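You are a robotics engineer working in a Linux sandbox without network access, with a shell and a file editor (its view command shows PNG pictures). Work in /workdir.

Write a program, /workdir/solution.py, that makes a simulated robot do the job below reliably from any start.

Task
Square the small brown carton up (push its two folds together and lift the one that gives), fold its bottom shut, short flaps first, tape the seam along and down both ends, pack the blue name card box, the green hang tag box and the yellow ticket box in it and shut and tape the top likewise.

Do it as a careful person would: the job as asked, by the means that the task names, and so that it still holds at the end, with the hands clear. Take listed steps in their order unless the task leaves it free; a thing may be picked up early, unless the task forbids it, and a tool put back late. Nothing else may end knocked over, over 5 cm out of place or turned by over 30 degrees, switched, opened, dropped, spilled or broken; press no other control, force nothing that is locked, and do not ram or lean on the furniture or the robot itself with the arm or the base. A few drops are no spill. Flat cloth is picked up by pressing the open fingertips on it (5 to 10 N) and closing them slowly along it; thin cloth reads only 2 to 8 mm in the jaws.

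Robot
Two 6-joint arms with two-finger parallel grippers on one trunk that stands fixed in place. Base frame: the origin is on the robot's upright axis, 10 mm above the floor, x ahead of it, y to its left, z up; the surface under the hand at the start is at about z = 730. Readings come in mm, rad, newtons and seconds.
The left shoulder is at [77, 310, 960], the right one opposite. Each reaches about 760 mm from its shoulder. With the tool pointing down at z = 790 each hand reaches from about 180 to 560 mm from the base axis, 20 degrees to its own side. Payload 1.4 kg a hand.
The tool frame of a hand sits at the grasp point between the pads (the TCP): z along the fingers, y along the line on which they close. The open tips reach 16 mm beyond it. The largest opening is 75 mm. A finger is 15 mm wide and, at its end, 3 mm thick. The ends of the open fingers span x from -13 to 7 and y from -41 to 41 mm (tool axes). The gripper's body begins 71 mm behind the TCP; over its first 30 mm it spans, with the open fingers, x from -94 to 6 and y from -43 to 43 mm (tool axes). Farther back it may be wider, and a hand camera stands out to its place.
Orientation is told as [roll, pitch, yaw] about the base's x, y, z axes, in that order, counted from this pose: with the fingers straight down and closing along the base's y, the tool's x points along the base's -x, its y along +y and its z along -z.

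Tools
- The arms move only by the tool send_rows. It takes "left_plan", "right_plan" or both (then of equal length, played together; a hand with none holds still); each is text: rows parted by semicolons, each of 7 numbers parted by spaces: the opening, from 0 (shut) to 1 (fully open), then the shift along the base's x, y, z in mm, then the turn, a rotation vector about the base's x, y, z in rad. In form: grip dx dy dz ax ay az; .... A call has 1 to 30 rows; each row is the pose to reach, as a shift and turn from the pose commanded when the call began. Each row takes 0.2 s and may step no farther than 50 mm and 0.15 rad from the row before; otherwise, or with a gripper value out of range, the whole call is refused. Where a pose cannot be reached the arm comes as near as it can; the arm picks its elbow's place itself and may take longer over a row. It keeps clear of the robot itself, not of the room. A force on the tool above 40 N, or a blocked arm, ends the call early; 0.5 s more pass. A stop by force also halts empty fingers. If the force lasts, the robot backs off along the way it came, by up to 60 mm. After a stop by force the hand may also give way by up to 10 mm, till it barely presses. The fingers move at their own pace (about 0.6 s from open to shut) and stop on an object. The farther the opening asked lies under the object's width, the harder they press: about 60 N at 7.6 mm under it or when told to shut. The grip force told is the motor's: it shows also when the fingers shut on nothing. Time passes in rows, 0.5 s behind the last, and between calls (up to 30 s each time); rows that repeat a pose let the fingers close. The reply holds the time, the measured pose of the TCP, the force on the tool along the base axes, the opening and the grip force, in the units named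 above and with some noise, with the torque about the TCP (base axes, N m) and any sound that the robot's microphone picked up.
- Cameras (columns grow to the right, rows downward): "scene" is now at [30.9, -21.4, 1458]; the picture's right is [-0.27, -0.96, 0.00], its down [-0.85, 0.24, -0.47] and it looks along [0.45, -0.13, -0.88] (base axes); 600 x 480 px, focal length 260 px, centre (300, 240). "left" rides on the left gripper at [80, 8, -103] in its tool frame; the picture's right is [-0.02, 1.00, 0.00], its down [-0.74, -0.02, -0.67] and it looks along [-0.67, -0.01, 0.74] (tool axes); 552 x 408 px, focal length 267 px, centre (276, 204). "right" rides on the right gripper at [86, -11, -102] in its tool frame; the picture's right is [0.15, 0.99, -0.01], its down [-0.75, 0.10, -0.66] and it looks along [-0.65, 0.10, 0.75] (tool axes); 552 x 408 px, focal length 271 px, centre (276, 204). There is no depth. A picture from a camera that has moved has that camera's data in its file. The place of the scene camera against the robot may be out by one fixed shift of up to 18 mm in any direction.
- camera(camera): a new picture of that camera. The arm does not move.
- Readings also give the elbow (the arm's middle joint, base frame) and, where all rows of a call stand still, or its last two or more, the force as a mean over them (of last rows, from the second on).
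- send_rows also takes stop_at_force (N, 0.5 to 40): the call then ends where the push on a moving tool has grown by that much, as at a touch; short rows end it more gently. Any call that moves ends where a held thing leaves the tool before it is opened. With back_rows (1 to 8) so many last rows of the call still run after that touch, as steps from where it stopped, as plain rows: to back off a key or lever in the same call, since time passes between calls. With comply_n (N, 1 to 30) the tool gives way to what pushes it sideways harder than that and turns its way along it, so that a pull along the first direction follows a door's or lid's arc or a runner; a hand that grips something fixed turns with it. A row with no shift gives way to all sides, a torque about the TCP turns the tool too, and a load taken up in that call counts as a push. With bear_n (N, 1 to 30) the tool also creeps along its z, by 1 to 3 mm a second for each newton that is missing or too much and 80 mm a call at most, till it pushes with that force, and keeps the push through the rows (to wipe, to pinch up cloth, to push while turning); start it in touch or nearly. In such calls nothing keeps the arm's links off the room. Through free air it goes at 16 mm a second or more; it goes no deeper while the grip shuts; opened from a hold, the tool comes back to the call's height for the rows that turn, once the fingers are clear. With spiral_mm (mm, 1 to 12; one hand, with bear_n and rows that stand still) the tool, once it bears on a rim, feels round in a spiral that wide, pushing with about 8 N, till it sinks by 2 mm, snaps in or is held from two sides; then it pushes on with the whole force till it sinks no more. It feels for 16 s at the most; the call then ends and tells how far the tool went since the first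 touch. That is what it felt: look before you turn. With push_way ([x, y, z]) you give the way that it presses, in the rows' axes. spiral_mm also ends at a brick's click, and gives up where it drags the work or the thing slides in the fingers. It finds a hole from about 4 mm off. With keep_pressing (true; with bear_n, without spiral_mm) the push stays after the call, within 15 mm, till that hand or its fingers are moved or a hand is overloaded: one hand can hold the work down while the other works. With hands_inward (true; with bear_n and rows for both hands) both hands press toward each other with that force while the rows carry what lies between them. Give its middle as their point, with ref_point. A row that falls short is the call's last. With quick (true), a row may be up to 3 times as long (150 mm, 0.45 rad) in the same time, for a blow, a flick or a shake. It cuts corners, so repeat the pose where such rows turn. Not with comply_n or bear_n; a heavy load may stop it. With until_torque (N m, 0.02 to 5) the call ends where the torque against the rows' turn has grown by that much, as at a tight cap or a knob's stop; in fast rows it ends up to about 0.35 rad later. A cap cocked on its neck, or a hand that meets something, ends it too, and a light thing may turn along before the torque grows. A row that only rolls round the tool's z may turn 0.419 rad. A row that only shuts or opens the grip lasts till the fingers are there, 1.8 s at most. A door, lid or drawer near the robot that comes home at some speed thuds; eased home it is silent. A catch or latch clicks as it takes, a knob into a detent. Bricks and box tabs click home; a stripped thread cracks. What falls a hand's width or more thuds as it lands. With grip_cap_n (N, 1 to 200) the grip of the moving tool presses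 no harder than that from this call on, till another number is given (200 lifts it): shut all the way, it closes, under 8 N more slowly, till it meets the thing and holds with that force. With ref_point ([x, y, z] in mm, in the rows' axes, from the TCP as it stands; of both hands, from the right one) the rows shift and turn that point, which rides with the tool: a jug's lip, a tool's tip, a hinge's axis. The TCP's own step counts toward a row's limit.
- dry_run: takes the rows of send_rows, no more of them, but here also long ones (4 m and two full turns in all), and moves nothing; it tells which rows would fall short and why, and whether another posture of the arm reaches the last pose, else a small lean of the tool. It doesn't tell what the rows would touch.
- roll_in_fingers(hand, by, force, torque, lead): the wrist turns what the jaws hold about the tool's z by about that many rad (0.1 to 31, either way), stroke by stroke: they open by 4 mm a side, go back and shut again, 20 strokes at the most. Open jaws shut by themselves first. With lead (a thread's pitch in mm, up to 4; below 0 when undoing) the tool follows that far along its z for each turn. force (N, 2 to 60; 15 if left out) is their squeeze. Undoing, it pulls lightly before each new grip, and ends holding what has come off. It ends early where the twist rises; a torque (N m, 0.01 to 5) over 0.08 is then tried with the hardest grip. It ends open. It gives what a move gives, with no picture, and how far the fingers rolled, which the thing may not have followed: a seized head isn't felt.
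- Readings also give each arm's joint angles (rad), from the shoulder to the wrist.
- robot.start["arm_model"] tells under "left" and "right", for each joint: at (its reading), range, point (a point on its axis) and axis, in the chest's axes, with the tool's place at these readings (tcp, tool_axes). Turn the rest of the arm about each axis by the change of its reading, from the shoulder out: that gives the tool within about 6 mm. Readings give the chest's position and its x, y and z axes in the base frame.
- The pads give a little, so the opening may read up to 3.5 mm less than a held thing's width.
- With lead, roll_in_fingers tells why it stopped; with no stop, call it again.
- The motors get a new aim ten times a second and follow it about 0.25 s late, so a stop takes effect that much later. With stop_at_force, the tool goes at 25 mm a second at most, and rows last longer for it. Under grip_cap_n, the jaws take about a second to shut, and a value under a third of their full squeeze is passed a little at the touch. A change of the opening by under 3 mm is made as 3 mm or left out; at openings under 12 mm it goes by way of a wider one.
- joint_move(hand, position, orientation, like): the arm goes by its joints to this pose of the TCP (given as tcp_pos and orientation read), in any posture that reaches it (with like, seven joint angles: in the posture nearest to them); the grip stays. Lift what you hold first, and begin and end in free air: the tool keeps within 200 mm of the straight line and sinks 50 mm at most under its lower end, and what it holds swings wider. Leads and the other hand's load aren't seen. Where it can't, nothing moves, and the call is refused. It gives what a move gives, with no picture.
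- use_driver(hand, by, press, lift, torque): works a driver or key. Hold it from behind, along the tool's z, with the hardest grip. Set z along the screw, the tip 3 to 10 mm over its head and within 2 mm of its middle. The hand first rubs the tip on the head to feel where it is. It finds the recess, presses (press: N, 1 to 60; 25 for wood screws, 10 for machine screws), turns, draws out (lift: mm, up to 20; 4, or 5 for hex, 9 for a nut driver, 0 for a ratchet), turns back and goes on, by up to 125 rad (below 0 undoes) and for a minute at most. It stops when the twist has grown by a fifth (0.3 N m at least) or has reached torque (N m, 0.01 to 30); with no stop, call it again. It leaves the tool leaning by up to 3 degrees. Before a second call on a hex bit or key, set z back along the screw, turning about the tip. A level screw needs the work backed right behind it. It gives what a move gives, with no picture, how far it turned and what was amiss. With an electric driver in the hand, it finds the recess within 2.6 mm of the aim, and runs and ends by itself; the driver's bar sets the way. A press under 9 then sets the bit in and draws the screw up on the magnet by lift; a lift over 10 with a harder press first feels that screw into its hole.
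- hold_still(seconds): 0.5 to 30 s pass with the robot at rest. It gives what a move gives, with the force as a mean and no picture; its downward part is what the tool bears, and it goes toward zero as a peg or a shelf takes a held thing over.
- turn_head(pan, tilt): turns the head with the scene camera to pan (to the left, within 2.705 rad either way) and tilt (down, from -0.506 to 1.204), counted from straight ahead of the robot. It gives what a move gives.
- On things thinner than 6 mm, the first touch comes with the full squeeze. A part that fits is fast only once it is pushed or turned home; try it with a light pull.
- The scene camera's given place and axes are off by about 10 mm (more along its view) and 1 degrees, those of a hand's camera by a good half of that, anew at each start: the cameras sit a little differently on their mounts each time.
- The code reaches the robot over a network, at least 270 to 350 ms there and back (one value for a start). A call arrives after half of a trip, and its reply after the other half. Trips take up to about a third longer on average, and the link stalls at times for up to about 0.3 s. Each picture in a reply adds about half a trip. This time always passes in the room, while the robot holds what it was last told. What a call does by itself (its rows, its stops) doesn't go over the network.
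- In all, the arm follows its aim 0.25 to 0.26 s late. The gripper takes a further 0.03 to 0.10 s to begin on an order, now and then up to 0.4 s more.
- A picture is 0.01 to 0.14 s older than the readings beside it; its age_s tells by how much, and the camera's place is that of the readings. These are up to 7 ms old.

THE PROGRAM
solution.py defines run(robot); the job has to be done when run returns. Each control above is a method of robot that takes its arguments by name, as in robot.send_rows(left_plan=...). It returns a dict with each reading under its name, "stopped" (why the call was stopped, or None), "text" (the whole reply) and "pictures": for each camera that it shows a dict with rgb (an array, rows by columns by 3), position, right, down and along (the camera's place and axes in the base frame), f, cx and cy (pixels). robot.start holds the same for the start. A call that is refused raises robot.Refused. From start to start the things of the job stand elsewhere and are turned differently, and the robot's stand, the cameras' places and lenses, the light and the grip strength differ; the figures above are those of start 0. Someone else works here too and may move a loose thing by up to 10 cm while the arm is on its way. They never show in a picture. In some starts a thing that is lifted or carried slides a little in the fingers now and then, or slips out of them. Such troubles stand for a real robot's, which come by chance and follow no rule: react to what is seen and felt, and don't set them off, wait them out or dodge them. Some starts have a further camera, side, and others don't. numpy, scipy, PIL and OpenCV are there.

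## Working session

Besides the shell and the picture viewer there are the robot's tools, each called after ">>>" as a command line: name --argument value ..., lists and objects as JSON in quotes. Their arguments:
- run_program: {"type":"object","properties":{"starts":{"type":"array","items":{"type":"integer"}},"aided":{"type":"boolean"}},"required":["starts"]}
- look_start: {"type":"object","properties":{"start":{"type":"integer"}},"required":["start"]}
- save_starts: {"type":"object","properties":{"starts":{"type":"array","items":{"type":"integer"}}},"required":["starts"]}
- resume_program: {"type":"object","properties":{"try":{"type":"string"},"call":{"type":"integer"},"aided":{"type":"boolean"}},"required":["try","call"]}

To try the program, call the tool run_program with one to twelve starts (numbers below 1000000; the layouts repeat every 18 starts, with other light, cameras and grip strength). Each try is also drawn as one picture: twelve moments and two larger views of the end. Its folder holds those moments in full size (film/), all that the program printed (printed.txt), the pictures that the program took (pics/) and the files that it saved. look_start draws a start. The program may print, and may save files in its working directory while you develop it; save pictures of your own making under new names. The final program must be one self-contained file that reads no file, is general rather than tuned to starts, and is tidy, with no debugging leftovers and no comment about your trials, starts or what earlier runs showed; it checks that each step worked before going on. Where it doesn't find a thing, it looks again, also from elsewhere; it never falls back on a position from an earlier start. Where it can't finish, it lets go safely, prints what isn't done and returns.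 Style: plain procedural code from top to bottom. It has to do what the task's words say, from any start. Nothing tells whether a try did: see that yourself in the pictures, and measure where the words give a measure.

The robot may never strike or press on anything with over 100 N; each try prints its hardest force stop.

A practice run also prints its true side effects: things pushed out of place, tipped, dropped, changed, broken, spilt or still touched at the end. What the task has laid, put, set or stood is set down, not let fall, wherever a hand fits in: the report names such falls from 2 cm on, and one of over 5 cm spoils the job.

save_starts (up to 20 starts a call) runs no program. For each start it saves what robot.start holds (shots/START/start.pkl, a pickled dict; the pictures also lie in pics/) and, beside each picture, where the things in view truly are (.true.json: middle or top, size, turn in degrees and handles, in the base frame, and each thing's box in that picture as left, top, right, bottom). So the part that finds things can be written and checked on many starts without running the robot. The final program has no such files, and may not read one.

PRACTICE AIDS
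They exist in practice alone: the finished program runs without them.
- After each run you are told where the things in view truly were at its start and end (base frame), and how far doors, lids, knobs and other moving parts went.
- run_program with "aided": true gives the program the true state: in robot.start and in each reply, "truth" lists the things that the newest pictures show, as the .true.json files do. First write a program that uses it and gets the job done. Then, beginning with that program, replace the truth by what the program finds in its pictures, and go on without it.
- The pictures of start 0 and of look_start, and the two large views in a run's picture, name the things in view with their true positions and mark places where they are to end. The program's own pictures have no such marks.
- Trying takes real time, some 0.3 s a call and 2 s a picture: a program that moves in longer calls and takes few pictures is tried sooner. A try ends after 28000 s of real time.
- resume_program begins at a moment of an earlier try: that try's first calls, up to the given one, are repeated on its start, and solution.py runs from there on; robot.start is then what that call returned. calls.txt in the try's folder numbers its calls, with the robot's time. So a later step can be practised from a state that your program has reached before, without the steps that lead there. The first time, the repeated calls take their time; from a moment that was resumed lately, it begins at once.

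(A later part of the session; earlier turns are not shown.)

```bash
cd /workdir && cat src/c_sight.py src/d_survey.py
```

```text
# ---------------------------------------------------------------- fitting outlines to pictures

CORNERS = np.array([[a, b, c] for a in (-1, 1) for b in (-1, 1) for c in (-1, 1)], float)
TIP_CORNER = TIP + [3, 0, 0]
EDGES = [(axis, np.insert([a, b], axis, 0.0)) for axis in range(3) for a in (-1.0, 1.0) for b in (-1.0, 1.0)]


def corners(solid):
    return solid.middle + (CORNERS * solid.half) @ solid.R.T


def in_sight(view, points, margin=6):
    """Which points lie in the picture and are not hidden by the robot."""
    pixels = project(view, points)
    rays = points - view.place
    length = np.linalg.norm(rays, axis=-1)
    seen = (rays @ view.axes[:, 2] > 40) & (pixels > 3).all(-1) & (pixels < np.array(view.rgb.shape[1::-1]) - 4).all(-1)
    for ball in np.vstack(view.arms):
        d = ball[:3] - view.place
        if d @ d > 75 ** 2:
            along = rays @ d / length
            seen &= (along < 0) | (along > length + ball[3]) | (d @ d - along ** 2 > (ball[3] + margin) ** 2)
    if view.place[2] > 880:
        seen &= view.place[0] + rays[..., 0] * np.minimum(1, (view.place[2] - 870) / np.maximum(-rays[..., 2], 1)) > 168
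    return seen


def silhouette(view, solids):
    mask = np.zeros(view.rgb.shape[:2], np.uint8)
    for solid in solids:
        pixels = np.clip(project(view, corners(solid)), -3000, 3000)
        cv2.fillConvexPoly(mask, cv2.convexHull(np.round(pixels * 16).astype(np.int32)), 1, shift=4)
    return mask.astype(np.float32)


def outline(view, solids, spacing=6):
    """Points on the visible outline of the solids: solid's number, place in its axes, pixel, outward normal."""
    number, local, normals = [], [], []
    for i, solid in enumerate(solids):
        eye = (view.place - solid.middle) @ solid.R
        for axis, signs in EDGES:
            if np.sum(signs * eye > solid.half) == 1 and solid.half[axis] > 6:
                count = max(2, int(2 * solid.half[axis] / spacing))
                points = signs + np.outer(np.linspace(-1, 1, count + 2)[1:-1], np.eye(3)[axis])
                out = cross(np.eye(3)[axis], signs * solid.half - eye)
                out = (solid.R @ out * np.sign(out @ signs)) @ view.axes
                number += [i] * count
                local += list(points)
                normals += [unit(out[:2])] * count
    number, local, normals = np.array(number), np.array(local), np.array(normals)
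    points = placed(solids, number, local)
    pixels = project(view, points)
    beside = sample(silhouette(view, solids), pixels[:, None] + normals[:, None] * np.array([[2], [3.5], [6]]))
    keep = (beside.max(1) < 0.5) & in_sight(view, points)
    return number[keep], local[keep], pixels[keep], normals[keep]


def placed(solids, number, local):
    middle, R, half = (np.array([getattr(solid, key) for solid in solids])[number] for key in ("middle", "R", "half"))
    return middle + np.einsum("nij,nj->ni", R, local * half)


def warmth(view):
    """High on brown card; about zero on the table and on anything grey."""
    if not hasattr(view, "warmth"):
        rgb = cv2.GaussianBlur(view.rgb, (0, 0), 0.7) + 12
        view.warmth = np.log(rgb[..., 0] / rgb[..., 2]) * 0.75 + np.log(rgb[..., 0] / rgb[..., 1]) * 0.25
    return view.warmth


def match_outline(view, solids, radius, signal):
    """For each outline point, the place nearby where the signal falls most steeply outward."""
    number, local, pixels, normals = outline(view, solids)
    if not len(number):
        return Record(number=number, local=local, pixels=pixels, normals=normals, expected=0)
    steps = np.arange(-radius - 3, radius + 3.1, 0.5)
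    line = pixels[:, None] + normals[:, None] * steps[:, None]
    tangent = normals[:, None, ::-1] * [1, -1]
    profile = np.mean([sample(signal(view), line + k * tangent) for k in (-1.5, 0, 1.5)], 0)
    fall = -ndimage.gaussian_filter1d(profile, 2, axis=1, order=1)[:, 5:-5] * 7
    steps = steps[5:-5]
    best = 1 + (fall * (1 - 0.4 * (steps / radius) ** 2))[:, 1:-1].argmax(1)
    a, b, c = (fall[np.arange(len(best)), best + k] for k in (-1, 0, 1))
    good = (b > 0.12) & (b >= a) & (b >= c)
    found = pixels + normals * (steps[best] + 0.25 * (c - a) / np.maximum(2 * b - a - c, 1e-6))[:, None]
    return Record(number=number[good], local=local[good], pixels=found[good], normals=normals[good],
                  expected=len(number))


def fit(views, model, start, spread, radii, signal=warmth):
    """Parameters, near the start, at which model(parameters) has the outline that the views show.

    Also gives the share of the outline that is found where the model has it."""
    start, spread = np.array(start, float), np.array(spread, float)

    def misses(z):
        solids = model(start + z * spread)
        return np.concatenate([np.sum((project(view, placed(solids, m.number, m.local)) - m.pixels) * m.normals, 1)
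                               for view, m in zip(views, matches)])

    z = np.zeros(len(start))
    for radius in radii:
        solids = model(start + z * spread)
        matches = [match_outline(view, solids, radius, signal) for view in views]
        miss = misses(z)
        slope = np.column_stack([(misses(z + 0.01 * e) - miss) / 0.01 for e in np.eye(len(z))])
        change = np.zeros(len(z))
        for scale in np.linspace(radius, max(0.5, radius / 5), 6):
            weight = 1 / (1 + ((miss + slope @ change) / scale) ** 2) / (1.5 + scale) ** 2
            change = -np.linalg.solve(slope.T * weight @ slope + np.eye(len(z)), slope.T @ (weight * miss) + z)
        z = z + change
    return start + z * spread, np.sum(np.abs(misses(z)) < 1.5) / max(1, sum(m.expected for m in matches))


# ---------------------------------------------------------------- the carton's shape
# Carton axes: x along the long walls, y from the front wall to the back wall, z toward the bottom flaps.

LENGTH, WIDTH, BOARD, FLAP = 220.0, 140.0, 3.5, 70.5
LONG_HALF, SHORT_HALF = 45.5, 42.0  # half the height of a long wall, of a short wall
FLAT = 2 * DEG
BOTTOM, TOP = 0, 1
LYING, BOTTOM_UP, ON_END, TOP_UP = turn(np.pi / 2 * X), np.eye(3), turn(np.pi / 2 * Y), turn(np.pi * Y)


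def carton_axes(carton):
    return turn(carton.yaw * Z) @ carton.stance


def panels(carton):
    """The carton resting on the table: for front, right, back and left in turn the wall, bottom flap and top flap."""
    a, b = LENGTH / 2 * X, WIDTH / 2 * heading(carton.shear)
    hinges = [-a - b, a - b, a + b, b - a, -a - b]
    parts = []
    for k in range(4):
        along, middle = unit(hinges[k + 1] - hinges[k]), (hinges[k] + hinges[k + 1]) / 2
        inward = cross(Z, along)
        middle = middle - BOARD / 2 * inward
        length, half = (WIDTH, SHORT_HALF) if k % 2 else (LENGTH, LONG_HALF)
        parts.append((middle, np.column_stack([along, inward, Z]), [length, BOARD, 2 * half]))
        for end, up in ((BOTTOM, Z), (TOP, -Z)):
            out = np.cos(carton.flaps[end, k]) * up + np.sin(carton.flaps[end, k]) * inward
            parts.append((middle + half * up + FLAP / 2 * out, np.column_stack([along, cross(out, along), out]),
                          [length - 5, BOARD, FLAP]))
    R = carton_axes(carton)
    solids = [block(R @ middle, R @ axes, size) for middle, axes, size in parts]
    bearing_parts = solids if abs(R[2, 2]) > 0.1 else solids[::3]
    origin = np.r_[carton.place[:2], S.table - min(corners(solid)[:, 2].min() for solid in bearing_parts)]
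    return [block(origin + solid.middle, solid.R, 2 * solid.half) for solid in solids]


def carton_with(carton, **values):
    return Record(**{**vars(carton), **values})


def keep_carton(carton):
    S.carton, S.things["carton"] = carton, panels(carton)


# ---------------------------------------------------------------- finding things on the table

CELL = 3.0
MAP = np.stack(np.meshgrid(np.arange(110, 960, CELL), np.arange(-900, 620, CELL), indexing="ij"), -1)


def colours(rgb, seen=True):
    """Red and blue against green (logs, grey is 0) and brightness."""
    rgb = rgb / S.grey + 2
    return Record(red=np.log(rgb[..., 0] / rgb[..., 1]), blue=np.log(rgb[..., 2] / rgb[..., 1]), light=rgb[..., 1],
                  seen=seen)


def top_view(view, height):
    """The picture laid out on a level plane."""
    points = np.dstack([MAP, np.full(MAP.shape[:2], height)])
    return colours(sample(view.rgb, project(view, points)), in_sight(view, points, 4))


def inland(points):
    """How far these points lie inside the table's edge."""
    cells = np.clip(np.round((points[..., :2] - MAP[0, 0]) / CELL).astype(int), 0, np.array(MAP.shape[:2]) - 1)
    return S.inland[cells[..., 0], cells[..., 1]]


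def best_place(layers, yaws, allowed=True):
    """Where a pattern fits best. layers: pairs of a map and a function that gives the pattern's weight at (x, y)."""
    best = -np.inf, None, None
    reach = max(size for _, _, size in layers)
    x, y = np.meshgrid(*[CELL * np.arange(-int(reach / CELL), int(reach / CELL) + 1)] * 2, indexing="ij")
    for yaw in yaws:
        u, v = np.cos(yaw) * x + np.sin(yaw) * y, np.cos(yaw) * y - np.sin(yaw) * x
        score = 0
        for image, pattern, _ in layers:
            weight = pattern(u, v).astype(np.float32)
            score = score + cv2.filter2D(image.astype(np.float32), -1, weight / weight.sum(),
                                         borderType=cv2.BORDER_CONSTANT) / len(layers)
        score = np.where(allowed, score, -9)
        cell = np.unravel_index(score.argmax(), score.shape)
        if score[cell] > best[0]:
            best = score[cell], np.r_[MAP[cell], 0], yaw
    return best


def patch(x0, x1, y0, y1):
    return lambda x, y: (x > x0) & (x < x1) & (y > y0) & (y < y1)


def is_table(top):
    return top.seen & (top.red < -0.08) & (top.red > -0.33) & (top.blue < -0.02) & (top.blue > -0.33)


def is_card(top):
    return top.seen & (top.red > 0.1) & (top.red < 0.33) & (top.blue < -0.18) & (top.blue > -0.6)


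def find_table(view):
    """Takes grey from the robot's base plate, then finds the table's top and the leaflet that stands on it."""
    plate = np.array([[[x, y, 866] for x in (90, 110, 130) for y in (-130, -90, 60, 100)]], float)
    S.grey = np.median(sample(view.rgb, project(view, plate))[0], 0)
    S.grey /= S.grey[1]
    top = top_view(view, S.table)
    parts, count = ndimage.label(ndimage.binary_opening(is_table(top), iterations=3))
    if not count:
        raise Failed("the table is not seen")
    sizes = np.bincount(parts.ravel())[1:]
    green = np.isin(parts, 1 + np.flatnonzero(sizes > 0.08 * sizes.max()))
    hull = cv2.convexHull(np.argwhere(green)[:, ::-1].astype(np.int32))
    S.inland = CELL * ndimage.distance_transform_edt(cv2.fillConvexPoly(np.zeros(green.shape, np.uint8), hull, 1))
    paper = top.seen & (top.red > -0.06) & (S.inland > 0)
    white = paper & (top.red < 0.09) & (np.abs(top.blue) < 0.14) & (top.light > 0.85 * np.median(top.light[green]))
    score, foot, yaw = best_place([(white, patch(0, 22, -210, 210), 250),
                                   (-1.0 * white, patch(-25, 0, -210, 210), 250),
                                   (paper - 1.0 * is_table(top), patch(0, 110, -210, 210), 250)],
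                                  np.arange(-40, 41, 2) * DEG, MAP[..., 0] > 450)
    if score < 0.25:
        raise Failed("the leaflet is not seen")
    R = turn(yaw * Z)
    slant = R @ turn(LEAFLET_LEAN * Y)
    foot[2] = S.table
    S.things["leaflet"] = [block(foot + slant @ [10, 0, 145], slant, [30, 440, 290]),
                           block(foot + R @ [145, 0, 130], R, [100, 440, 260])]


LEAFLET_LEAN = 20 * DEG


def find_flat_carton(view):
    """The flat carton's place, and its turn but for half a circle."""
    top = top_view(view, S.table + 9)
    score, middle, yaw = best_place([(is_card(top) - 1.0 * is_table(top), patch(-180, 180, -116, 116), 220)],
                                    np.arange(-180, 0, 3) * DEG, S.inland > 30)
    if score < 0.45:
        return None
    return Record(place=middle, yaw=yaw, shear=FLAT, flaps=np.zeros((2, 4)), stance=LYING)


def carton_values(carton):
    return np.r_[carton.place[:2], carton.yaw, carton.shear, carton.flaps.ravel()]


def carton_from(carton, v):
    return carton_with(carton, place=np.r_[v[:2], 0], yaw=v[2], shear=max(FLAT, v[3]), flaps=v[4:].reshape(2, 4))


def leeway(shear=0.0, flaps=0.0):
    """How far the carton's values may have changed."""
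    return np.r_[15, 15, 0.1, shear, np.broadcast_to(flaps, (2, 4)).ravel()]


def refit_carton(views, carton, spread=leeway(), radii=(5, 3, 2)):
    values, share = fit(views, lambda v: panels(carton_from(carton, v)), carton_values(carton), spread, radii)
    return carton_from(carton, values), share


def drawn_to_card(view, carton, spread):
    """The carton changed so that its silhouette covers most brown card and least else, and how well it does."""
    card = (2.0 * is_card(colours(cv2.GaussianBlur(view.rgb, (0, 0), 0.8))) - 1).astype(np.float32)
    for reach in (70, 15):
        shape = silhouette(view, panels(carton))
        x, y, w, h = cv2.boundingRect(shape.astype(np.uint8))
        window = np.pad(card, reach, constant_values=-1)[y:y + h + 2 * reach, x:x + w + 2 * reach]
        best = cv2.minMaxLoc(cv2.matchTemplate(window, shape[y:y + h, x:x + w], cv2.TM_CCORR))[3]
        middle = np.mean([solid.middle for solid in panels(carton)], 0)
        slope = project(view, middle + [X, Y]) - project(view, middle)
        carton = carton_with(carton, place=carton.place + np.r_[np.linalg.solve(slope.T, np.array(best) - reach), 0])
    values, score = carton_values(carton), np.vdot(silhouette(view, panels(carton)), card)
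    for size in (2, 1, 1, 1, 0.5, 0.5, 0.5, 0.25, 0.25, 0.25):
        for step in np.diag(size * spread)[spread > 0]:
            for trial in (values + step, values - step):
                covered = np.vdot(silhouette(view, panels(carton_from(carton, trial))), card)
                if covered > score:
                    values, score = trial, covered
    return carton_from(carton, values), score


def slot_darkness(views, carton):
    """How dark the slots between the upper layer's flaps are, where this turn of the flat carton has them."""
    along = heading(carton.yaw)
    rows = np.array([[carton.place + (S.table + 12) * Z + x * along + y * cross(Z, along) for x in np.arange(-56, -23, 2)]
                     for y in (-105, -90, -75, -60, 60, 75, 90, 105)])
    dips = []
    for view in views:
        light = sample(view.rgb[..., 0], project(view, rows))[in_sight(view, rows).all(1)]
        dips += list(1 - light.min(1) / np.median(light, 1))
    return np.median(dips) if dips else 0


def right_way_round(views, carton):
    return max((carton, carton_with(carton, yaw=wrap(carton.yaw + np.pi))), key=lambda c: slot_darkness(views, c))


def between_fingertips(views, camera):
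    """The middle between the open fingertips' near corners, in the camera's axes."""
    eye = Record(place=camera.place, axes=camera.axes, f=views[0].f, centre=views[0].centre)
    light = np.percentile([view.rgb.max(2) for view in views], 65, axis=0)
    steps = np.arange(-30, 30.1, 0.25)
    rays = []
    for side in (-1, 1):
        tip, root = project(eye, TIP_CORNER + [[0, 38.3 * side, 0], [0, 40.3 * side, -20]])
        along = unit(tip - root)
        grid = tip + steps[:, None, None] * along + steps[:, None] * along[::-1] * [-1, 1]
        window = sample(light, grid)
        parts = ndimage.label(window < np.percentile(window, [4, 60]).mean())[0]
        cells = np.argwhere(parts == 1 + np.bincount(parts[:8].ravel(), minlength=2)[1:].argmax())
        end = cells[:, 0].max()
        pixel = grid[end, int(round(cells[cells[:, 0] > end - 10, 1].mean()))]
        rays.append(np.r_[(pixel - eye.centre) / eye.f, 1])
    depths = np.linalg.lstsq(np.c_[-rays[0], rays[1]], 76.6 * camera.axes[1], rcond=None)[0]
    return depths @ rays / 2


def calibrate(views, carton):
    """Fits the joints' offsets, the cameras' errors and the table's height to views of the flat carton."""
    arm_spread = np.r_[np.array([0.4, 0.4, 0.4, 2.5, 2.5, 2.5]) * DEG, 7, 7, 7, 0.3, 0.3, 0.5, [0.4 * DEG] * 3]
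    tips = {hand: between_fingertips([view for view in views if view.name == hand], S.camera[hand]) for hand in HANDS}

    def model(v):
        S.table, S.camera["scene"].error = v[3], v[4:10]
        for hand, part in zip(HANDS, (v[10:25], v[25:40])):
            camera = S.camera[hand]
            misplaced = (TIP_CORNER - camera.place) @ camera.axes - turn(part[12:]) @ tips[hand]
            camera.error = part[9:] + np.r_[misplaced, NONE]
            S.arm[hand].offset, S.arm[hand].shift = part[:6], part[6:9]
        for view in views:
            located(view)
        keep_carton(carton_with(carton, place=np.r_[v[:2], 0], yaw=v[2]))
        return S.things["carton"]

    return fit(views, model, np.r_[carton.place[:2], carton.yaw, 740, np.zeros(36)],
               np.r_[20, 20, 0.1, 12, 8, 8, 10, [0.8 * DEG] * 3, arm_spread, arm_spread],
               (45, 35, 25, 16, 10, 6, 4, 3, 2))[1]



# ---------------------------------------------------------------- the three boxes

BOX_SIZE = np.array([97.0, 57.5, 34.5])
BOX_COLOURS = {"blue name card box": lambda top: (top.blue > 0.14) & (top.red < -0.1),
               "green hang tag box": lambda top: (top.red + top.blue < -0.55) & (top.red < -0.28),
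               "yellow ticket box": lambda top: (top.blue < -0.3 - 1.5 * top.red) & (np.abs(top.red - 0.1) < 0.17)}


def unlike_table(view):
    """Zero on the table, lit or in shadow, and high on all else."""
    if not hasattr(view, "unlike_table"):
        rgb = cv2.GaussianBlur(view.rgb, (0, 0), 0.7) + 2
        tint = np.log(rgb[..., ::2] / rgb[..., 1:2])
        top = top_view(view, S.table)
        table = is_table(top) & (S.inland > 0)
        usual = np.median([top.red[table], top.blue[table]], 1) if table.sum() > 300 else [-0.16, -0.14]
        view.unlike_table = np.clip(2.5 * np.linalg.norm(tint - usual - np.log(S.grey[::2]), axis=2) - 0.1, 0, 0.45)
    return view.unlike_table


def box_at(values):
    return block([values[0], values[1], S.table + values[5] / 2], turn(values[2] * Z), values[3:])


def spot_box(view, name):
    """Roughly where the view has this box on the table: x, y and turn."""
    top = top_view(view, S.table + 28)
    colour = top.seen & BOX_COLOURS[name](top)
    lid, label = patch(-50, 50, -30, 30), patch(-38, 38, -19, 19)
    white = top.seen & (np.abs(top.red) < 0.1) & (np.abs(top.blue) < 0.2) & ~is_table(top)
    score, middle, yaw = best_place([(colour, lambda x, y: lid(x, y) & ~label(x, y), 60),
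                                     ((colour | white) - 1.0 * is_table(top), lid, 60)],
                                    np.arange(0, 180, 6) * DEG,
                                    (S.inland > 0) & (ndimage.uniform_filter(1.0 * colour, 33) > 0.04))
    return np.r_[middle[:2], yaw] if score > 0.4 else None


def refit_box(views, values, radii):
    return fit(views, lambda v: [box_at(v)], np.r_[values[:3], BOX_SIZE], [15, 15, 0.15, 5, 3, 2], radii, unlike_table)


# ---------------------------------------------------------------- the tape gun
# Gun axes: x from the handle to the roller, z along the roller. It lies on its side, z up.

GUN_HEIGHT = 29.0
HANDLE = block([-89.5, -17, 0], np.eye(3), [124, 22, 28])
ROLL, ROLL_RADIUS, TAPE_WIDTH = np.array([38.0, 9, 0]), 53.0, 48.0
ROLLER, ROLLER_RADIUS = np.array([141.5, -50.5, 0]), 12.0


def redness(view):
    if not hasattr(view, "redness"):
        rgb = cv2.GaussianBlur(view.rgb, (0, 0), 0.7) / S.grey + 4
        view.redness = np.clip(np.log(rgb[..., 0] / rgb[..., 1]), -0.1, 0.5)
    return view.redness


def gun_parts(place, R):
    """The handle, and the roll as a polygon."""
    across = 2 * ROLL_RADIUS * np.array([np.cos(np.pi / 16), np.sin(np.pi / 16)]) * 1.01
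    roll = [block(place + R @ ROLL, R @ turn(k * np.pi / 8 * Z), [*across, TAPE_WIDTH]) for k in range(8)]
    return [block(place + R @ HANDLE.middle, R @ HANDLE.R, 2 * HANDLE.half), *roll]


def gun_lying(values):
    return np.r_[values[:2], S.table + GUN_HEIGHT], turn(values[2] * Z)


def spot_gun(view):
    """Roughly where the view has the gun on the table: x, y and turn."""
    top = top_view(view, S.table + 42)
    red = top.seen & (top.red > 0.58)
    orange = top.seen & ~red & (top.red > 0.2) & (top.blue < -0.4)

    def ring(inner, outer):
        return lambda x, y: np.abs(2 * np.hypot(x - ROLL[0], y - ROLL[1]) - inner - outer) <= outer - inner

    score, middle, yaw = best_place([(red, patch(-150, -30, -27, -7), 160), (red, ring(0, 33), 160),
                                     (orange, ring(40, 53), 160)], np.arange(-180, 180, 4) * DEG,
                                    ndimage.binary_dilation(S.inland > 0, iterations=30))
    return np.r_[middle[:2], yaw] if score > 0.5 else None


def refit_gun(views, values, radii):
    return fit(views, lambda v: gun_parts(*gun_lying(v)), values, [15, 15, 0.15], radii, redness)

# ---------------------------------------------------------------- looking round

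def survey():
    """Finds the table and the flat carton, and calibrates arms and cameras on the carton."""
    learn_cameras()
    S.table = 740.0
    S.things = {"leaflet": [block([720, -200, 870], np.eye(3), [200, 900, 270])]}
    park(*HANDS)
    S.now = S.robot.turn_head(pan=-0.15, tilt=1.05)
    views = [look("scene")]
    find_table(views[0])
    carton = right_way_round(views, refit_carton(views, find_flat_carton(views[0]), radii=(8, 5, 3, 2))[0])
    keep_carton(carton)
    for hand in HANDS:
        for goal in viewpoints(hand, carton.place + S.table * Z, 7):
            travel(**{hand: goal})
            views.append(look(hand))
        park(hand)
    calibrate(views, carton)
    for hand in HANDS:
        S.arm[hand].goal = aim(where(hand), true_pose(hand)[1], OPEN)
    view = look("scene")
    find_table(view)
    note_loose_things(view)


def note_box(views, name):
    """Looks for a box in the first view, measures it in all, and tells whether it was found."""
    rough = spot_box(views[0], name)
    if rough is None:
        return False
    values, share = refit_box(views, rough, (8, 5, 3, 2) if views[0].name in HANDS else (4, 3, 2))
    if share > 0.3:
        S.things[name] = [box_at(values)]
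    return share > 0.3


def keep_gun(values):
    S.gun = values
    place, R = gun_lying(values)
    S.things["gun"] = [gun_parts(place, R)[0], block(place + R @ [25, 9, 0], R, [130, 106, 58]),
                       block(place + R @ [115, -32, 0], R, [80, 64, 58])]


def note_gun(views):
    rough = spot_gun(views[0])
    if rough is not None:
        keep_gun(refit_gun(views, rough, (8, 5, 3, 2) if views[0].name in HANDS else (4, 3, 2))[0])
    return rough is not None


def note_loose_things(view):
    for name in BOX_COLOURS:
        note_box([view], name)
    note_gun([view])


def locate_carton(guesses, **freedom):
    """With the arms out of the way, finds which of the guesses the carton is like, and where it is."""
    park(*HANDS)
    view = look("scene")
    spread = leeway(**freedom)
    rough = [drawn_to_card(view, carton_with(guess, yaw=guess.yaw + change * DEG), spread)
             for guess in guesses for change in (0, -25, 25)]
    carton, share, _ = max(((*refit_carton([view], carton, spread), covered) for carton, covered in rough),
                           key=lambda found: (2 + found[1]) * found[2])
    if share < 0.3:
        raise Failed("the carton is not as it should be")
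    keep_carton(carton)
    return carton


def look_round():
    park(*HANDS)
    note_loose_things(look("scene"))
```

```bash
cd /workdir && cat src/e_boxes.py src/f_square.py src/g_turn.py src/h_fold.py
```

```text
# ---------------------------------------------------------------- handling the boxes

BOX_GRIP, BOX_WEIGHT = 20, 1.8


def box_grasps(box):
    """Ways to take a box across its width, the upright ones first."""
    return [aim(np.r_[box.middle[:2], S.table + 19], tool_axes(np.sin(tilt) * side - np.cos(tilt) * Z, side), OPEN,
                point=np.array([0, 0, 6.0]))
            for tilt in np.array([0, -10, 10, -20, 20, -30]) * DEG for side in (box.R[:, 0], -box.R[:, 0])]


def carried_to(goal, solid, middle, R):
    """The goal that goes along when the solid is put at this middle with these axes."""
    change = R @ solid.R.T
    return changed(goal, place=middle + change @ (goal.place - solid.middle), R=change @ goal.R)


def take_up(hand, weight, middle, places, radii):
    """From now on the arm bears this weight and keeps these balls clear too."""
    p, R = true_pose(hand)
    S.arm[hand].load, S.arm[hand].carried = (weight, (middle - p) @ R), np.c_[(places - p) @ R, radii]


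def let_go(hand):
    S.arm[hand].load, S.arm[hand].carried = (0.0, NONE), np.zeros((0, 4))


def look_over_box(name):
    box = S.things[name][0]
    for goal in viewpoints("left", box.middle, 3, (200, 260), 55 * DEG)[::-1] or viewpoints("left", box.middle, 2):
        travel(left=goal)
        if note_box([look("left")], name):
            return S.things[name][0]
    raise Failed(f"the {name} is not found")


def draw_box_nearer(name):
    box = S.things[name][0]
    back = unit(([60, 300, 0] - box.middle) * [1, 1, 0])
    top = box.middle + box.half[2] * Z
    above, touch = easiest("left", ([aim(top + 40 * Z, R), aim(top, R)] for tilt in np.arange(30, 71, 10) * DEG
                                    for R in [tool_axes(-np.sin(tilt) * back - np.cos(tilt) * Z, cross(Z, back))]), name)
    travel(left=above)
    move(8, left=[touch, changed(touch, push=-7 * Z), changed(touch, 110 * back, push=3 * back - 7 * Z),
                  changed(touch, 105 * back), changed(above, 105 * back)])
    S.things[name] = [block(box.middle + 100 * back, box.R, 2 * box.half)]


def move_box(name, middle, yaw):
    """Puts a box elsewhere on the table."""
    for attempt in range(5):
        box = look_over_box(name)
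        plans = [[changed(g, 75 * Z), g, changed(put, 75 * Z), put] for g in box_grasps(box) for half in (0, np.pi)
                 for put in [carried_to(g, box, np.r_[middle[:2], box.middle[2]], turn((yaw + half) * Z))]]
        above, grasp, over, put = plan = easiest("left", plans, name)
        if reach_margin("left", plan) < 3 * DEG:
            draw_box_nearer(name)
            continue
        travel(left=above)
        move(12, left=changed(grasp, 32 * Z))
        settle("left", within=2)
        move(8, left=grasp)
        move(options=dict(grip_cap_n=BOX_GRIP), left=[changed(grasp, opening=0)] * 7)
        del S.things[name]
        take_up("left", BOX_WEIGHT, box.middle, corners(box), np.zeros(8))
        move(15, left=changed(above, opening=0))
        travel(25, left=changed(over, opening=0))
        move(10, left=changed(put, -Z, opening=0))
        let_go("left")
        move(15, left=[put, put, put, over])
        S.things[name] = [block(np.r_[middle[:2], box.middle[2]], turn(yaw * Z), 2 * box.half)]
        return


def clear_boxes_from(zone):
    """Moves each box that lies in the zone, a list of solids, to the nearest free place within easy reach."""
    shoulder = np.array([60, 300, S.table + 15])
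    places = np.c_[MAP[::4, ::4].reshape(-1, 2), np.full(MAP[::4, ::4, 0].size, shoulder[2])]
    radius = np.linalg.norm(places - shoulder, axis=1)
    ends = places + np.array([-22, 22])[:, None, None] * (places - shoulder) / radius[:, None]
    for name in sorted(BOX_COLOURS, key=lambda name: -S.things[name][0].middle[1]):
        box = S.things[name][0]
        if min(distances(np.vstack([corners(box), box.middle]), solid).min() for solid in zone) > 0:
            continue
        room = np.min([distances(ends, solid) - 72 for solid in obstacles(name)]
                      + [distances(ends, solid) - 42 for solid in zone] + [inland(ends) - 48], axis=(0, 1))
        room = np.min([room, radius - 260, 560 - radius, places[:, 0] - 290], axis=0)
        best = np.argmin(np.linalg.norm(places - box.middle, axis=1) - 20 * np.minimum(room, 0))
        move_box(name, places[best], bearing(places[best] - shoulder))

# ---------------------------------------------------------------- squaring the carton up

def leaning(inward, tilt, pitch=0):
    """Fingers that close along a level direction and lean that way by tilt, and away from the robot by pitch."""
    ahead = cross(Z, inward) * np.sign(-inward[1])
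    down = np.sin(pitch * DEG) * ahead - np.cos(pitch * DEG) * Z
    return tool_axes(np.sin(tilt * DEG) * inward + np.cos(tilt * DEG) * down, -ahead)


def floor_area(place, yaw, x0, x1, y0, y1):
    R = turn(yaw * Z)
    return block(np.r_[place[:2], S.table + 30] + R @ [(x0 + x1) / 2, (y0 + y1) / 2, 0], R, [x1 - x0, y1 - y0, 60])


def rim(solid):
    """Points round a solid's foot."""
    loop = corners(solid)[[0, 2, 6, 4, 0]] + 10 * Z
    return np.vstack([np.linspace(a, b, 10) for a, b in zip(loop, loop[1:])])


def room_round(solid):
    points = rim(solid)
    return min(distances(points, part).min() for part in S.things["leaflet"] + S.things["gun"])


def choose_work_place():
    """Where the carton is to stand: on the table, facing the robot, in reach of both arms and clear of all else."""
    def cost(place):
        yaw = bearing(place) - np.pi / 2
        room = [inland(rim(floor_area(place, yaw, -115, 115, -75, 75))).min() - 25, inland(place) - 100,
                room_round(floor_area(place, yaw, -115, 255, -116, 116)) - 30,
                room_round(floor_area(place, yaw, 250, 340, -30, 100)) - 15]
        return np.linalg.norm((place - [420, -70, 0]) * [1, 0.6, 0]) - 5 * np.minimum(room, 0).sum()

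    place = min((np.array([x, y, 0.0]) for x in range(380, 531, 10) for y in range(-120, 41, 10)), key=cost)
    S.work = Record(place=place, yaw=bearing(place) - np.pi / 2)


def sliding_way(carton):
    """The flat carton's poses on its way to the work place."""
    end = S.work.place + WIDTH / 2 * heading(S.work.yaw)
    swing = wrap(S.work.yaw - carton.yaw)
    shifts = sorted((np.array([x, y, 0.0]) for x in range(-120, 61, 15) for y in range(-60, 151, 15)), key=np.linalg.norm)
    way = []
    for part in np.linspace(0, 1, 2 + int(abs(swing) / (12 * DEG)))[1:-1]:
        place, yaw = carton.place + part * (end - carton.place), carton.yaw + part * swing
        free = (shift for shift in shifts if room_round(floor_area(place + shift, yaw, -182, 182, -116, 116)) > 25)
        way.append((place + next(free, NONE), yaw))
    return way + [(end, carton.yaw + swing)]


def make_room():
    choose_work_place()
    zone = [floor_area(place, yaw, -195, 195, -130, 130) for place, yaw in sliding_way(S.carton)]
    clear_boxes_from(zone + [floor_area(S.work.place, S.work.yaw, -275, 300, -140, 140)])


def slide_flat_carton():
    """Slides the flat carton to the work place under two fingertips."""
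    for stroke in range(9):
        carton = locate_carton([S.carton])
        way = [(carton.place, carton.yaw)] + sliding_way(carton)[:5]
        if len(way) == 2 and np.linalg.norm(way[1][0] - carton.place) < 18 and abs(way[1][1] - carton.yaw) < 6 * DEG:
            return
        swing = way[-1][1] - carton.yaw
        paths = {}
        for hand in HANDS:
            spots = np.array([place + (S.table + 9) * Z - SIDE[hand] * 92 * heading(S.work.yaw + yaw - carton.yaw - swing / 2)
                              for place, yaw in way])
            drags = [NONE] + [3 * unit(step + 1e-6) for step in np.diff(spots, axis=0)]
            paths[hand] = easiest(hand, ([aim(spot, leaning(SIDE[hand] * heading(S.work.yaw), 20, pitch), push=drag - 5 * Z)
                                          for spot, drag in zip(spots, drags)] for pitch in (0, 15, -15, 30, 45)), "carton")
        travel(**{hand: changed(path[0], 50 * Z, push=NONE) for hand, path in paths.items()})
        move(10, **{hand: [changed(path[0], push=NONE), path[0]] for hand, path in paths.items()})
        move(7, **{hand: path[1:] for hand, path in paths.items()})
        move(12, **{hand: [changed(path[-1], up * Z, push=NONE) for up in (0, 50)] for hand, path in paths.items()})
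    raise Failed("the flat carton does not slide to the work place")


def raise_fold(carton, height, overbend):
    """The left fingertips stop the left fold; the right ones push the other toward it, lift it and take it over."""
    u, start = heading(carton.yaw), carton.shear / DEG
    hinge = carton.place + (LENGTH - WIDTH * np.cos(carton.shear)) / 2 * u + S.table * Z
    lower_finger = TIP + [0, -12, 0]

    def fold(angle):
        return hinge + (WIDTH + 1) * (np.cos(angle * DEG) * u + np.sin(angle * DEG) * Z) + (height - 5) * Z

    def pusher(angle, pitch):
        return aim(fold(angle), leaning(-u, np.interp(angle, [0, 45, 90, 130], [38, 48, 42, 36]), pitch), 24,
                   point=lower_finger)

    pitch = max((0, 8, 16, 24), key=lambda p: min(0.15, reach_margin("right", [pusher(a, p) for a in (0, 45, 90, 135)])))
    stop = easiest("left", ([aim(hinge - (LENGTH + 14) * u, leaning(u, 38, p))] for p in (0, 8, 16, 24)), "carton")[0]
    ready = changed(pusher(start, pitch), 16 * u)
    travel(left=changed(stop, 40 * Z - 10 * u), right=changed(ready, 35 * Z + 10 * u))
    move(8, left=changed(stop, 8 * Z), right=changed(ready, 4 * Z))
    settle(*HANDS, within=2)
    move(4, left=[changed(stop, -2 * Z), changed(stop, -2 * Z, push=-8 * Z)])
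    stop = changed(stop, place=where("left"))
    if start < 5:
        down = changed(ready, -(height + 2) * Z)
        move(4, right=[down, changed(down, push=-3 * Z)])
        hinge[2] = where("right", lower_finger)[2]
        ready = changed(pusher(start, pitch), 16 * u)
    move(4, right=ready)
    settle("right", within=1.2)
    hinge += u * ((stop.place - hinge) @ u + LENGTH + 4)
    move(3, right=changed(pusher(start, pitch), -8 * u))

    def squeeze(angle, force, down=0):
        line = unit(fold(angle) - stop.place)
        return changed(stop, push=force * line * [1, 1, 0] - 8 * Z), changed(pusher(angle, pitch), push=-force * line - down * Z)

    def go(*stages):
        left, right = zip(*(squeeze(*stage) for stage in stages))
        move(5, left=list(left), right=list(right))

    def need(angle):
        return np.interp(angle, [6, 12, 25, 40, 55, 70, 85], [26, 22, 15, 10, 7, 5, 4])

    if start < 5:
        go((2, 8), (4.5, 16), (6, 24), (7.5, 26))
    go((max(start, 10), need(start) / 1.1),
       *[(a, need(a), np.interp(a, [60, 85], [0, 5])) for a in (15, 25, 40, 55, 70, 85) if a > start])
    move(10, left=[stop, changed(stop, 15 * Z - 20 * u), changed(stop, 120 * Z - 120 * u)])
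    move(7, right=[squeeze(a, 1, 6)[1] for a in np.linspace(95, overbend, 5)])
    move(7, right=[squeeze(a, 0, down)[1] for a, down in ((115, 3), (100, 1), (88, 0))]
         + [changed(pusher(88, pitch), 40 * u + 30 * Z)])
    return hinge - LENGTH / 2 * u


def square_up():
    overbend = 135
    for height in (6.5, 8.5, 5, 7.5, 10, 6):
        carton = S.carton
        front = raise_fold(carton, height, overbend) * [1, 1, 0]
        guesses = [carton_with(carton, shear=shear, place=front + WIDTH / 2 * np.cos(shear) * heading(carton.yaw))
                   for shear in np.array([88, 2, 20, 40, 60, 110]) * DEG]
        keep_carton(guesses[0])
        shear = locate_carton(guesses, shear=0.2).shear / DEG
        if shear > 84:
            return
        if shear > 70:
            overbend += 89 - shear
    raise Failed("the carton does not stay square")

# ---------------------------------------------------------------- standing the carton up and turning it over

FLAP_GRIP = 25


def facing(direction):
    """The number of the carton's wall that faces this way."""
    return int(np.argmin([wall.R[:, 1] @ direction for wall in panels(S.carton)[::3]]))


def with_flaps(carton, end, ks, angle):
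    flaps = carton.flaps.copy()
    flaps[end, ks] = angle * DEG
    return carton_with(carton, flaps=flaps)


def pinch(flap, inward, slant):
    """A hand holding a flap by its faces, the fingers slanting along it."""
    out, inward = flap.R[:, 2], inward * flap.R[:, 0]
    return aim(flap.middle + 14 * out - 15 * inward,
               tool_axes(np.sin(slant * DEG) * inward - np.cos(slant * DEG) * out, -inward), point=NONE)


def carry_carton(hand, k, spot, stance, lift):
    """Takes the carton by a flap of wall k and stands it at the spot with that flap up."""
    carton, end = S.carton, BOTTOM if stance[2, 2] > 0 else TOP
    tipping = turn_vector(stance @ carton.stance.T)
    tips = np.linalg.norm(tipping) > 1
    swing = wrap(spot.yaw - carton.yaw - np.pi / 4, np.pi) + np.pi / 4
    stages = [with_flaps(carton_with(carton, place=carton.place + part * (spot.place - carton.place),
                                     yaw=carton.yaw + part * swing, stance=turn(part * tipping) @ carton.stance),
                         end, k, tips * np.interp(part, [0, 0.4, 1], [-24, 0, 6])) for part in np.linspace(0, 1, 9)]
    flaps = [panels(stage)[3 * k + 1 + end] for stage in stages]
    inward = np.sign(flaps[0].R[:, 0] @ [0.5, -SIDE[hand], 0])
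    plans = ([changed(pinch(flap, inward, slant), 4 * Z) for flap in flaps] for slant in (35, 45, 25, 55))
    before, *path = easiest(hand, ([changed(plan[0], -55 * plan[0].R[:, 2] - 14 * tips * Z, opening=50 + 25 * tips), *plan]
                                   for plan in plans), "carton")
    travel(**{hand: before})
    settle(hand, within=3)
    move(10, **{hand: changed(path[0], -14 * tips * Z, opening=before.opening)})
    move(options=dict(grip_cap_n=FLAP_GRIP),
         **{hand: [changed(path[0], -down * tips * Z) for down in (12, 9, 6, 3, 0, 0, 0)]})
    move(20 if tips else 12, **{hand: [changed(goal, lift * Z) for goal in path[1:]]})
    move(8, **{hand: changed(path[-1], -4 * tips * Z)})
    move(15, **{hand: [changed(path[-1], up * Z, opening=50) for up in (-4, -4, -4, 55)]})
    keep_carton(with_flaps(stages[-1], end, k, 0))
    locate_carton([S.carton, carton], shear=0.15 if carton.stance is LYING else 0.04)


def tip_on_end():
    """Both hands take the carton between their fingertips, by its long walls, and stand it on its far end."""
    carton, ahead = S.carton, heading(S.carton.yaw)
    pivot = carton.place + (S.table + FLAP + LONG_HALF) * Z

    def holding(angle, up, gap, force):
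        goals = {}
        for hand in HANDS:
            inward = SIDE[hand] * cross(ahead, Z)
            toe = np.cos((15 + angle) * DEG) * ahead - np.sin((15 + angle) * DEG) * Z
            goals[hand] = aim(pivot + up * Z - (WIDTH / 2 + BOARD + gap) * inward,
                              tool_axes(inward + 0.33 * toe, toe), 55, force * (inward + 0.1 * Z))
        return goals

    def go(step, *stages):
        move(step, **{hand: [holding(*stage)[hand] for stage in stages] for hand in HANDS}); angles('tip','scene')

    travel(**holding(0, 20, 35, 0))
    go(10, (0, 0, 14, 0))
    settle(*HANDS, within=3)
    go(4, (0, 0, 0, 0), (0, 0, 0, 6))
    go(10, (0, 15, 0, 6), (15, 35, 0, 6), (30, 45, 0, 6))
    go(10, (45, 45, 0, 6), (60, 45, 0, 6), (75, 40, 0, 6), (90, 15, 0, 6))
    go(5, (90, -6, 0, 6), (90, -6, 0, 0), (90, 0, 35, 0))
    keep_carton(carton_with(carton, stance=ON_END))
    locate_carton([S.carton, carton])

# ---------------------------------------------------------------- folding the flaps

CREASE = 380.0  # N mm that fold a long flap


def upper_end():
    return BOTTOM if S.carton.stance[2, 2] > 0 else TOP


def on_flap(k, angle, radius):
    """The place on an upper flap's outer face at this distance from its hinge, and the way that shuts it."""
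    wall = panels(S.carton)[3 * k]
    inward, c, s = wall.R[:, 1], np.cos(angle * DEG), np.sin(angle * DEG)
    hinge, way = wall.middle + wall.half[2] * Z + BOARD / 2 * inward, c * inward - s * Z
    return hinge + radius * (c * Z + s * inward) - BOARD * way, way


def set_flaps(ks, angle):
    keep_carton(with_flaps(S.carton, upper_end(), ks, angle))


def pad_on_flap(k, angle, radius, R, opening, force, shift=NONE):
    """The fingers astride an upper flap, the outer one's pad on its face. Only the pads grip the card."""
    place, way = on_flap(k, angle, radius)
    outer = -np.sign(R[:, 1] @ on_flap(k, 0, 0)[1])
    return aim(place + shift, R, opening, force * way, TIP + outer * opening / 2 * Y)


def come_astride(paths, ks):
    ready = {hand: changed(paths[hand][0], -8 * on_flap(k, 0, 0)[1]) for hand, k in zip(HANDS, ks)}
    travel(**{hand: changed(ready[hand], 45 * Z) for hand in HANDS})
    settle(*HANDS, within=3)
    move(10, **ready)


def push_through(paths, most=12):
    """Takes the hands through their goals in step; a hand that lags pushes harder till it has caught up."""
    extra = dict.fromkeys(paths, 0.0)
    for stage in zip(*paths.values()):
        stage = dict(zip(paths, stage))
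        for attempt in range(5):
            move(6, **{hand: changed(goal, push=goal.push + extra[hand] * unit(goal.push)) for hand, goal in stage.items()})
            lags = {hand: (goal.place - where(hand, goal.point)) @ unit(goal.push) for hand, goal in stage.items()}
            for hand, goal in stage.items():
                force = np.linalg.norm(goal.push)
                extra[hand] = np.clip(extra[hand] + 0.13 * lags[hand], -force, most - force)
            if max(lags.values()) < 5:
                break


def fold_short_flaps():
    """Both hands fold the short flaps at once, and far past level, as the card springs back."""
    keep_carton(carton_with(S.carton, shear=np.pi / 2))
    u, ks = heading(wrap(S.carton.yaw + np.pi / 2, np.pi) - np.pi / 2), [facing(Y), facing(-Y)]
    paths = {hand: [pad_on_flap(k, angle, np.interp(angle, [90, 165], [50, 46]), leaning(SIDE[hand] * u, tilt, 20), 28, min(2.5, angle / 20))
                    for angle in range(0, 166, 15) for tilt in [np.interp(angle, [110, 165], [18, 6])]]
             for hand, k in zip(HANDS, ks)}
    come_astride(paths, ks)
    move(6, **paths); angles('short','scene')
    move(10, **{hand: [changed(goal, push=NONE) for goal in paths[hand][:5:-1]]
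                + [changed(paths[hand][6], 85 * Z - SIDE[hand] * 50 * u, push=NONE)] for hand in HANDS}); angles('off','scene')
    set_flaps(ks, 88)
    locate_carton([S.carton], shear=0.04)


def crease_long_flaps():
    """Both hands fold the long flaps shut at once. They spring back about halfway."""
    ks = [facing(Y), facing(-Y)]

    def pushing(k, angle):
        radius = np.interp(angle, [0, 90], [54, 50])
        place, way = on_flap(k, angle, radius)
        inward, slope = on_flap(k, 0, 0)[1], np.interp(angle, [0, 90], [25, 42]) * DEG
        return aim(place, tool_axes(np.cos(slope) * inward - np.sin(slope) * Z, -Z), 60,
                   min(1, angle / 20) * CREASE / radius * way, TIP + np.interp(angle, [20, 45], [-6, 4]) * X)

    paths = {hand: [pushing(k, angle) for angle in (0, 15, 28, 41, 54, 66, 78, 90)] for hand, k in zip(HANDS, ks)}
    travel(**{hand: changed(paths[hand][0], -30 * on_flap(k, 0, 0)[1]) for hand, k in zip(HANDS, ks)})
    settle(*HANDS, within=3)
    move(6, **{hand: paths[hand][0] for hand in HANDS})
    push_through({hand: path[1:] for hand, path in paths.items()})
    move(10, **{hand: [changed(pushing(k, angle), push=NONE) for angle in (90, 66, 41, 20)] for hand, k in zip(HANDS, ks)})
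    set_flaps(ks, 51)
    locate_carton([S.carton], flaps=0.1 * (S.carton.flaps == 51 * DEG))


def hold_long_flaps():
    """The left fingers, one on each long flap, press both shut and stay there."""
    k, u = facing(Y), heading(wrap(S.carton.yaw, np.pi))
    R, path = tool_axes(u - 1.2 * Z, -u), []
    for angle in (45, 55, 65, 75, 83, 90):
        place, way = on_flap(k, angle, 51)
        aside = (place - S.carton.place) @ cross(Z, u)
        path.append(aim(place - aside * cross(Z, u) - 35 * u, R, min(OPEN, 2 * aside),
                        -np.interp(angle, [45, 65, 90], [0.1, 11, 16]) * Z))
    travel(left=changed(path[0], 45 * Z, push=NONE))
    settle("left", within=2)
    push_through({"left": path}, most=22)
    move(left=aim(where("left"), R, path[-1].opening, -19 * Z)); angles('held','scene','left')
    set_flaps([k, facing(-Y)], 90)
```

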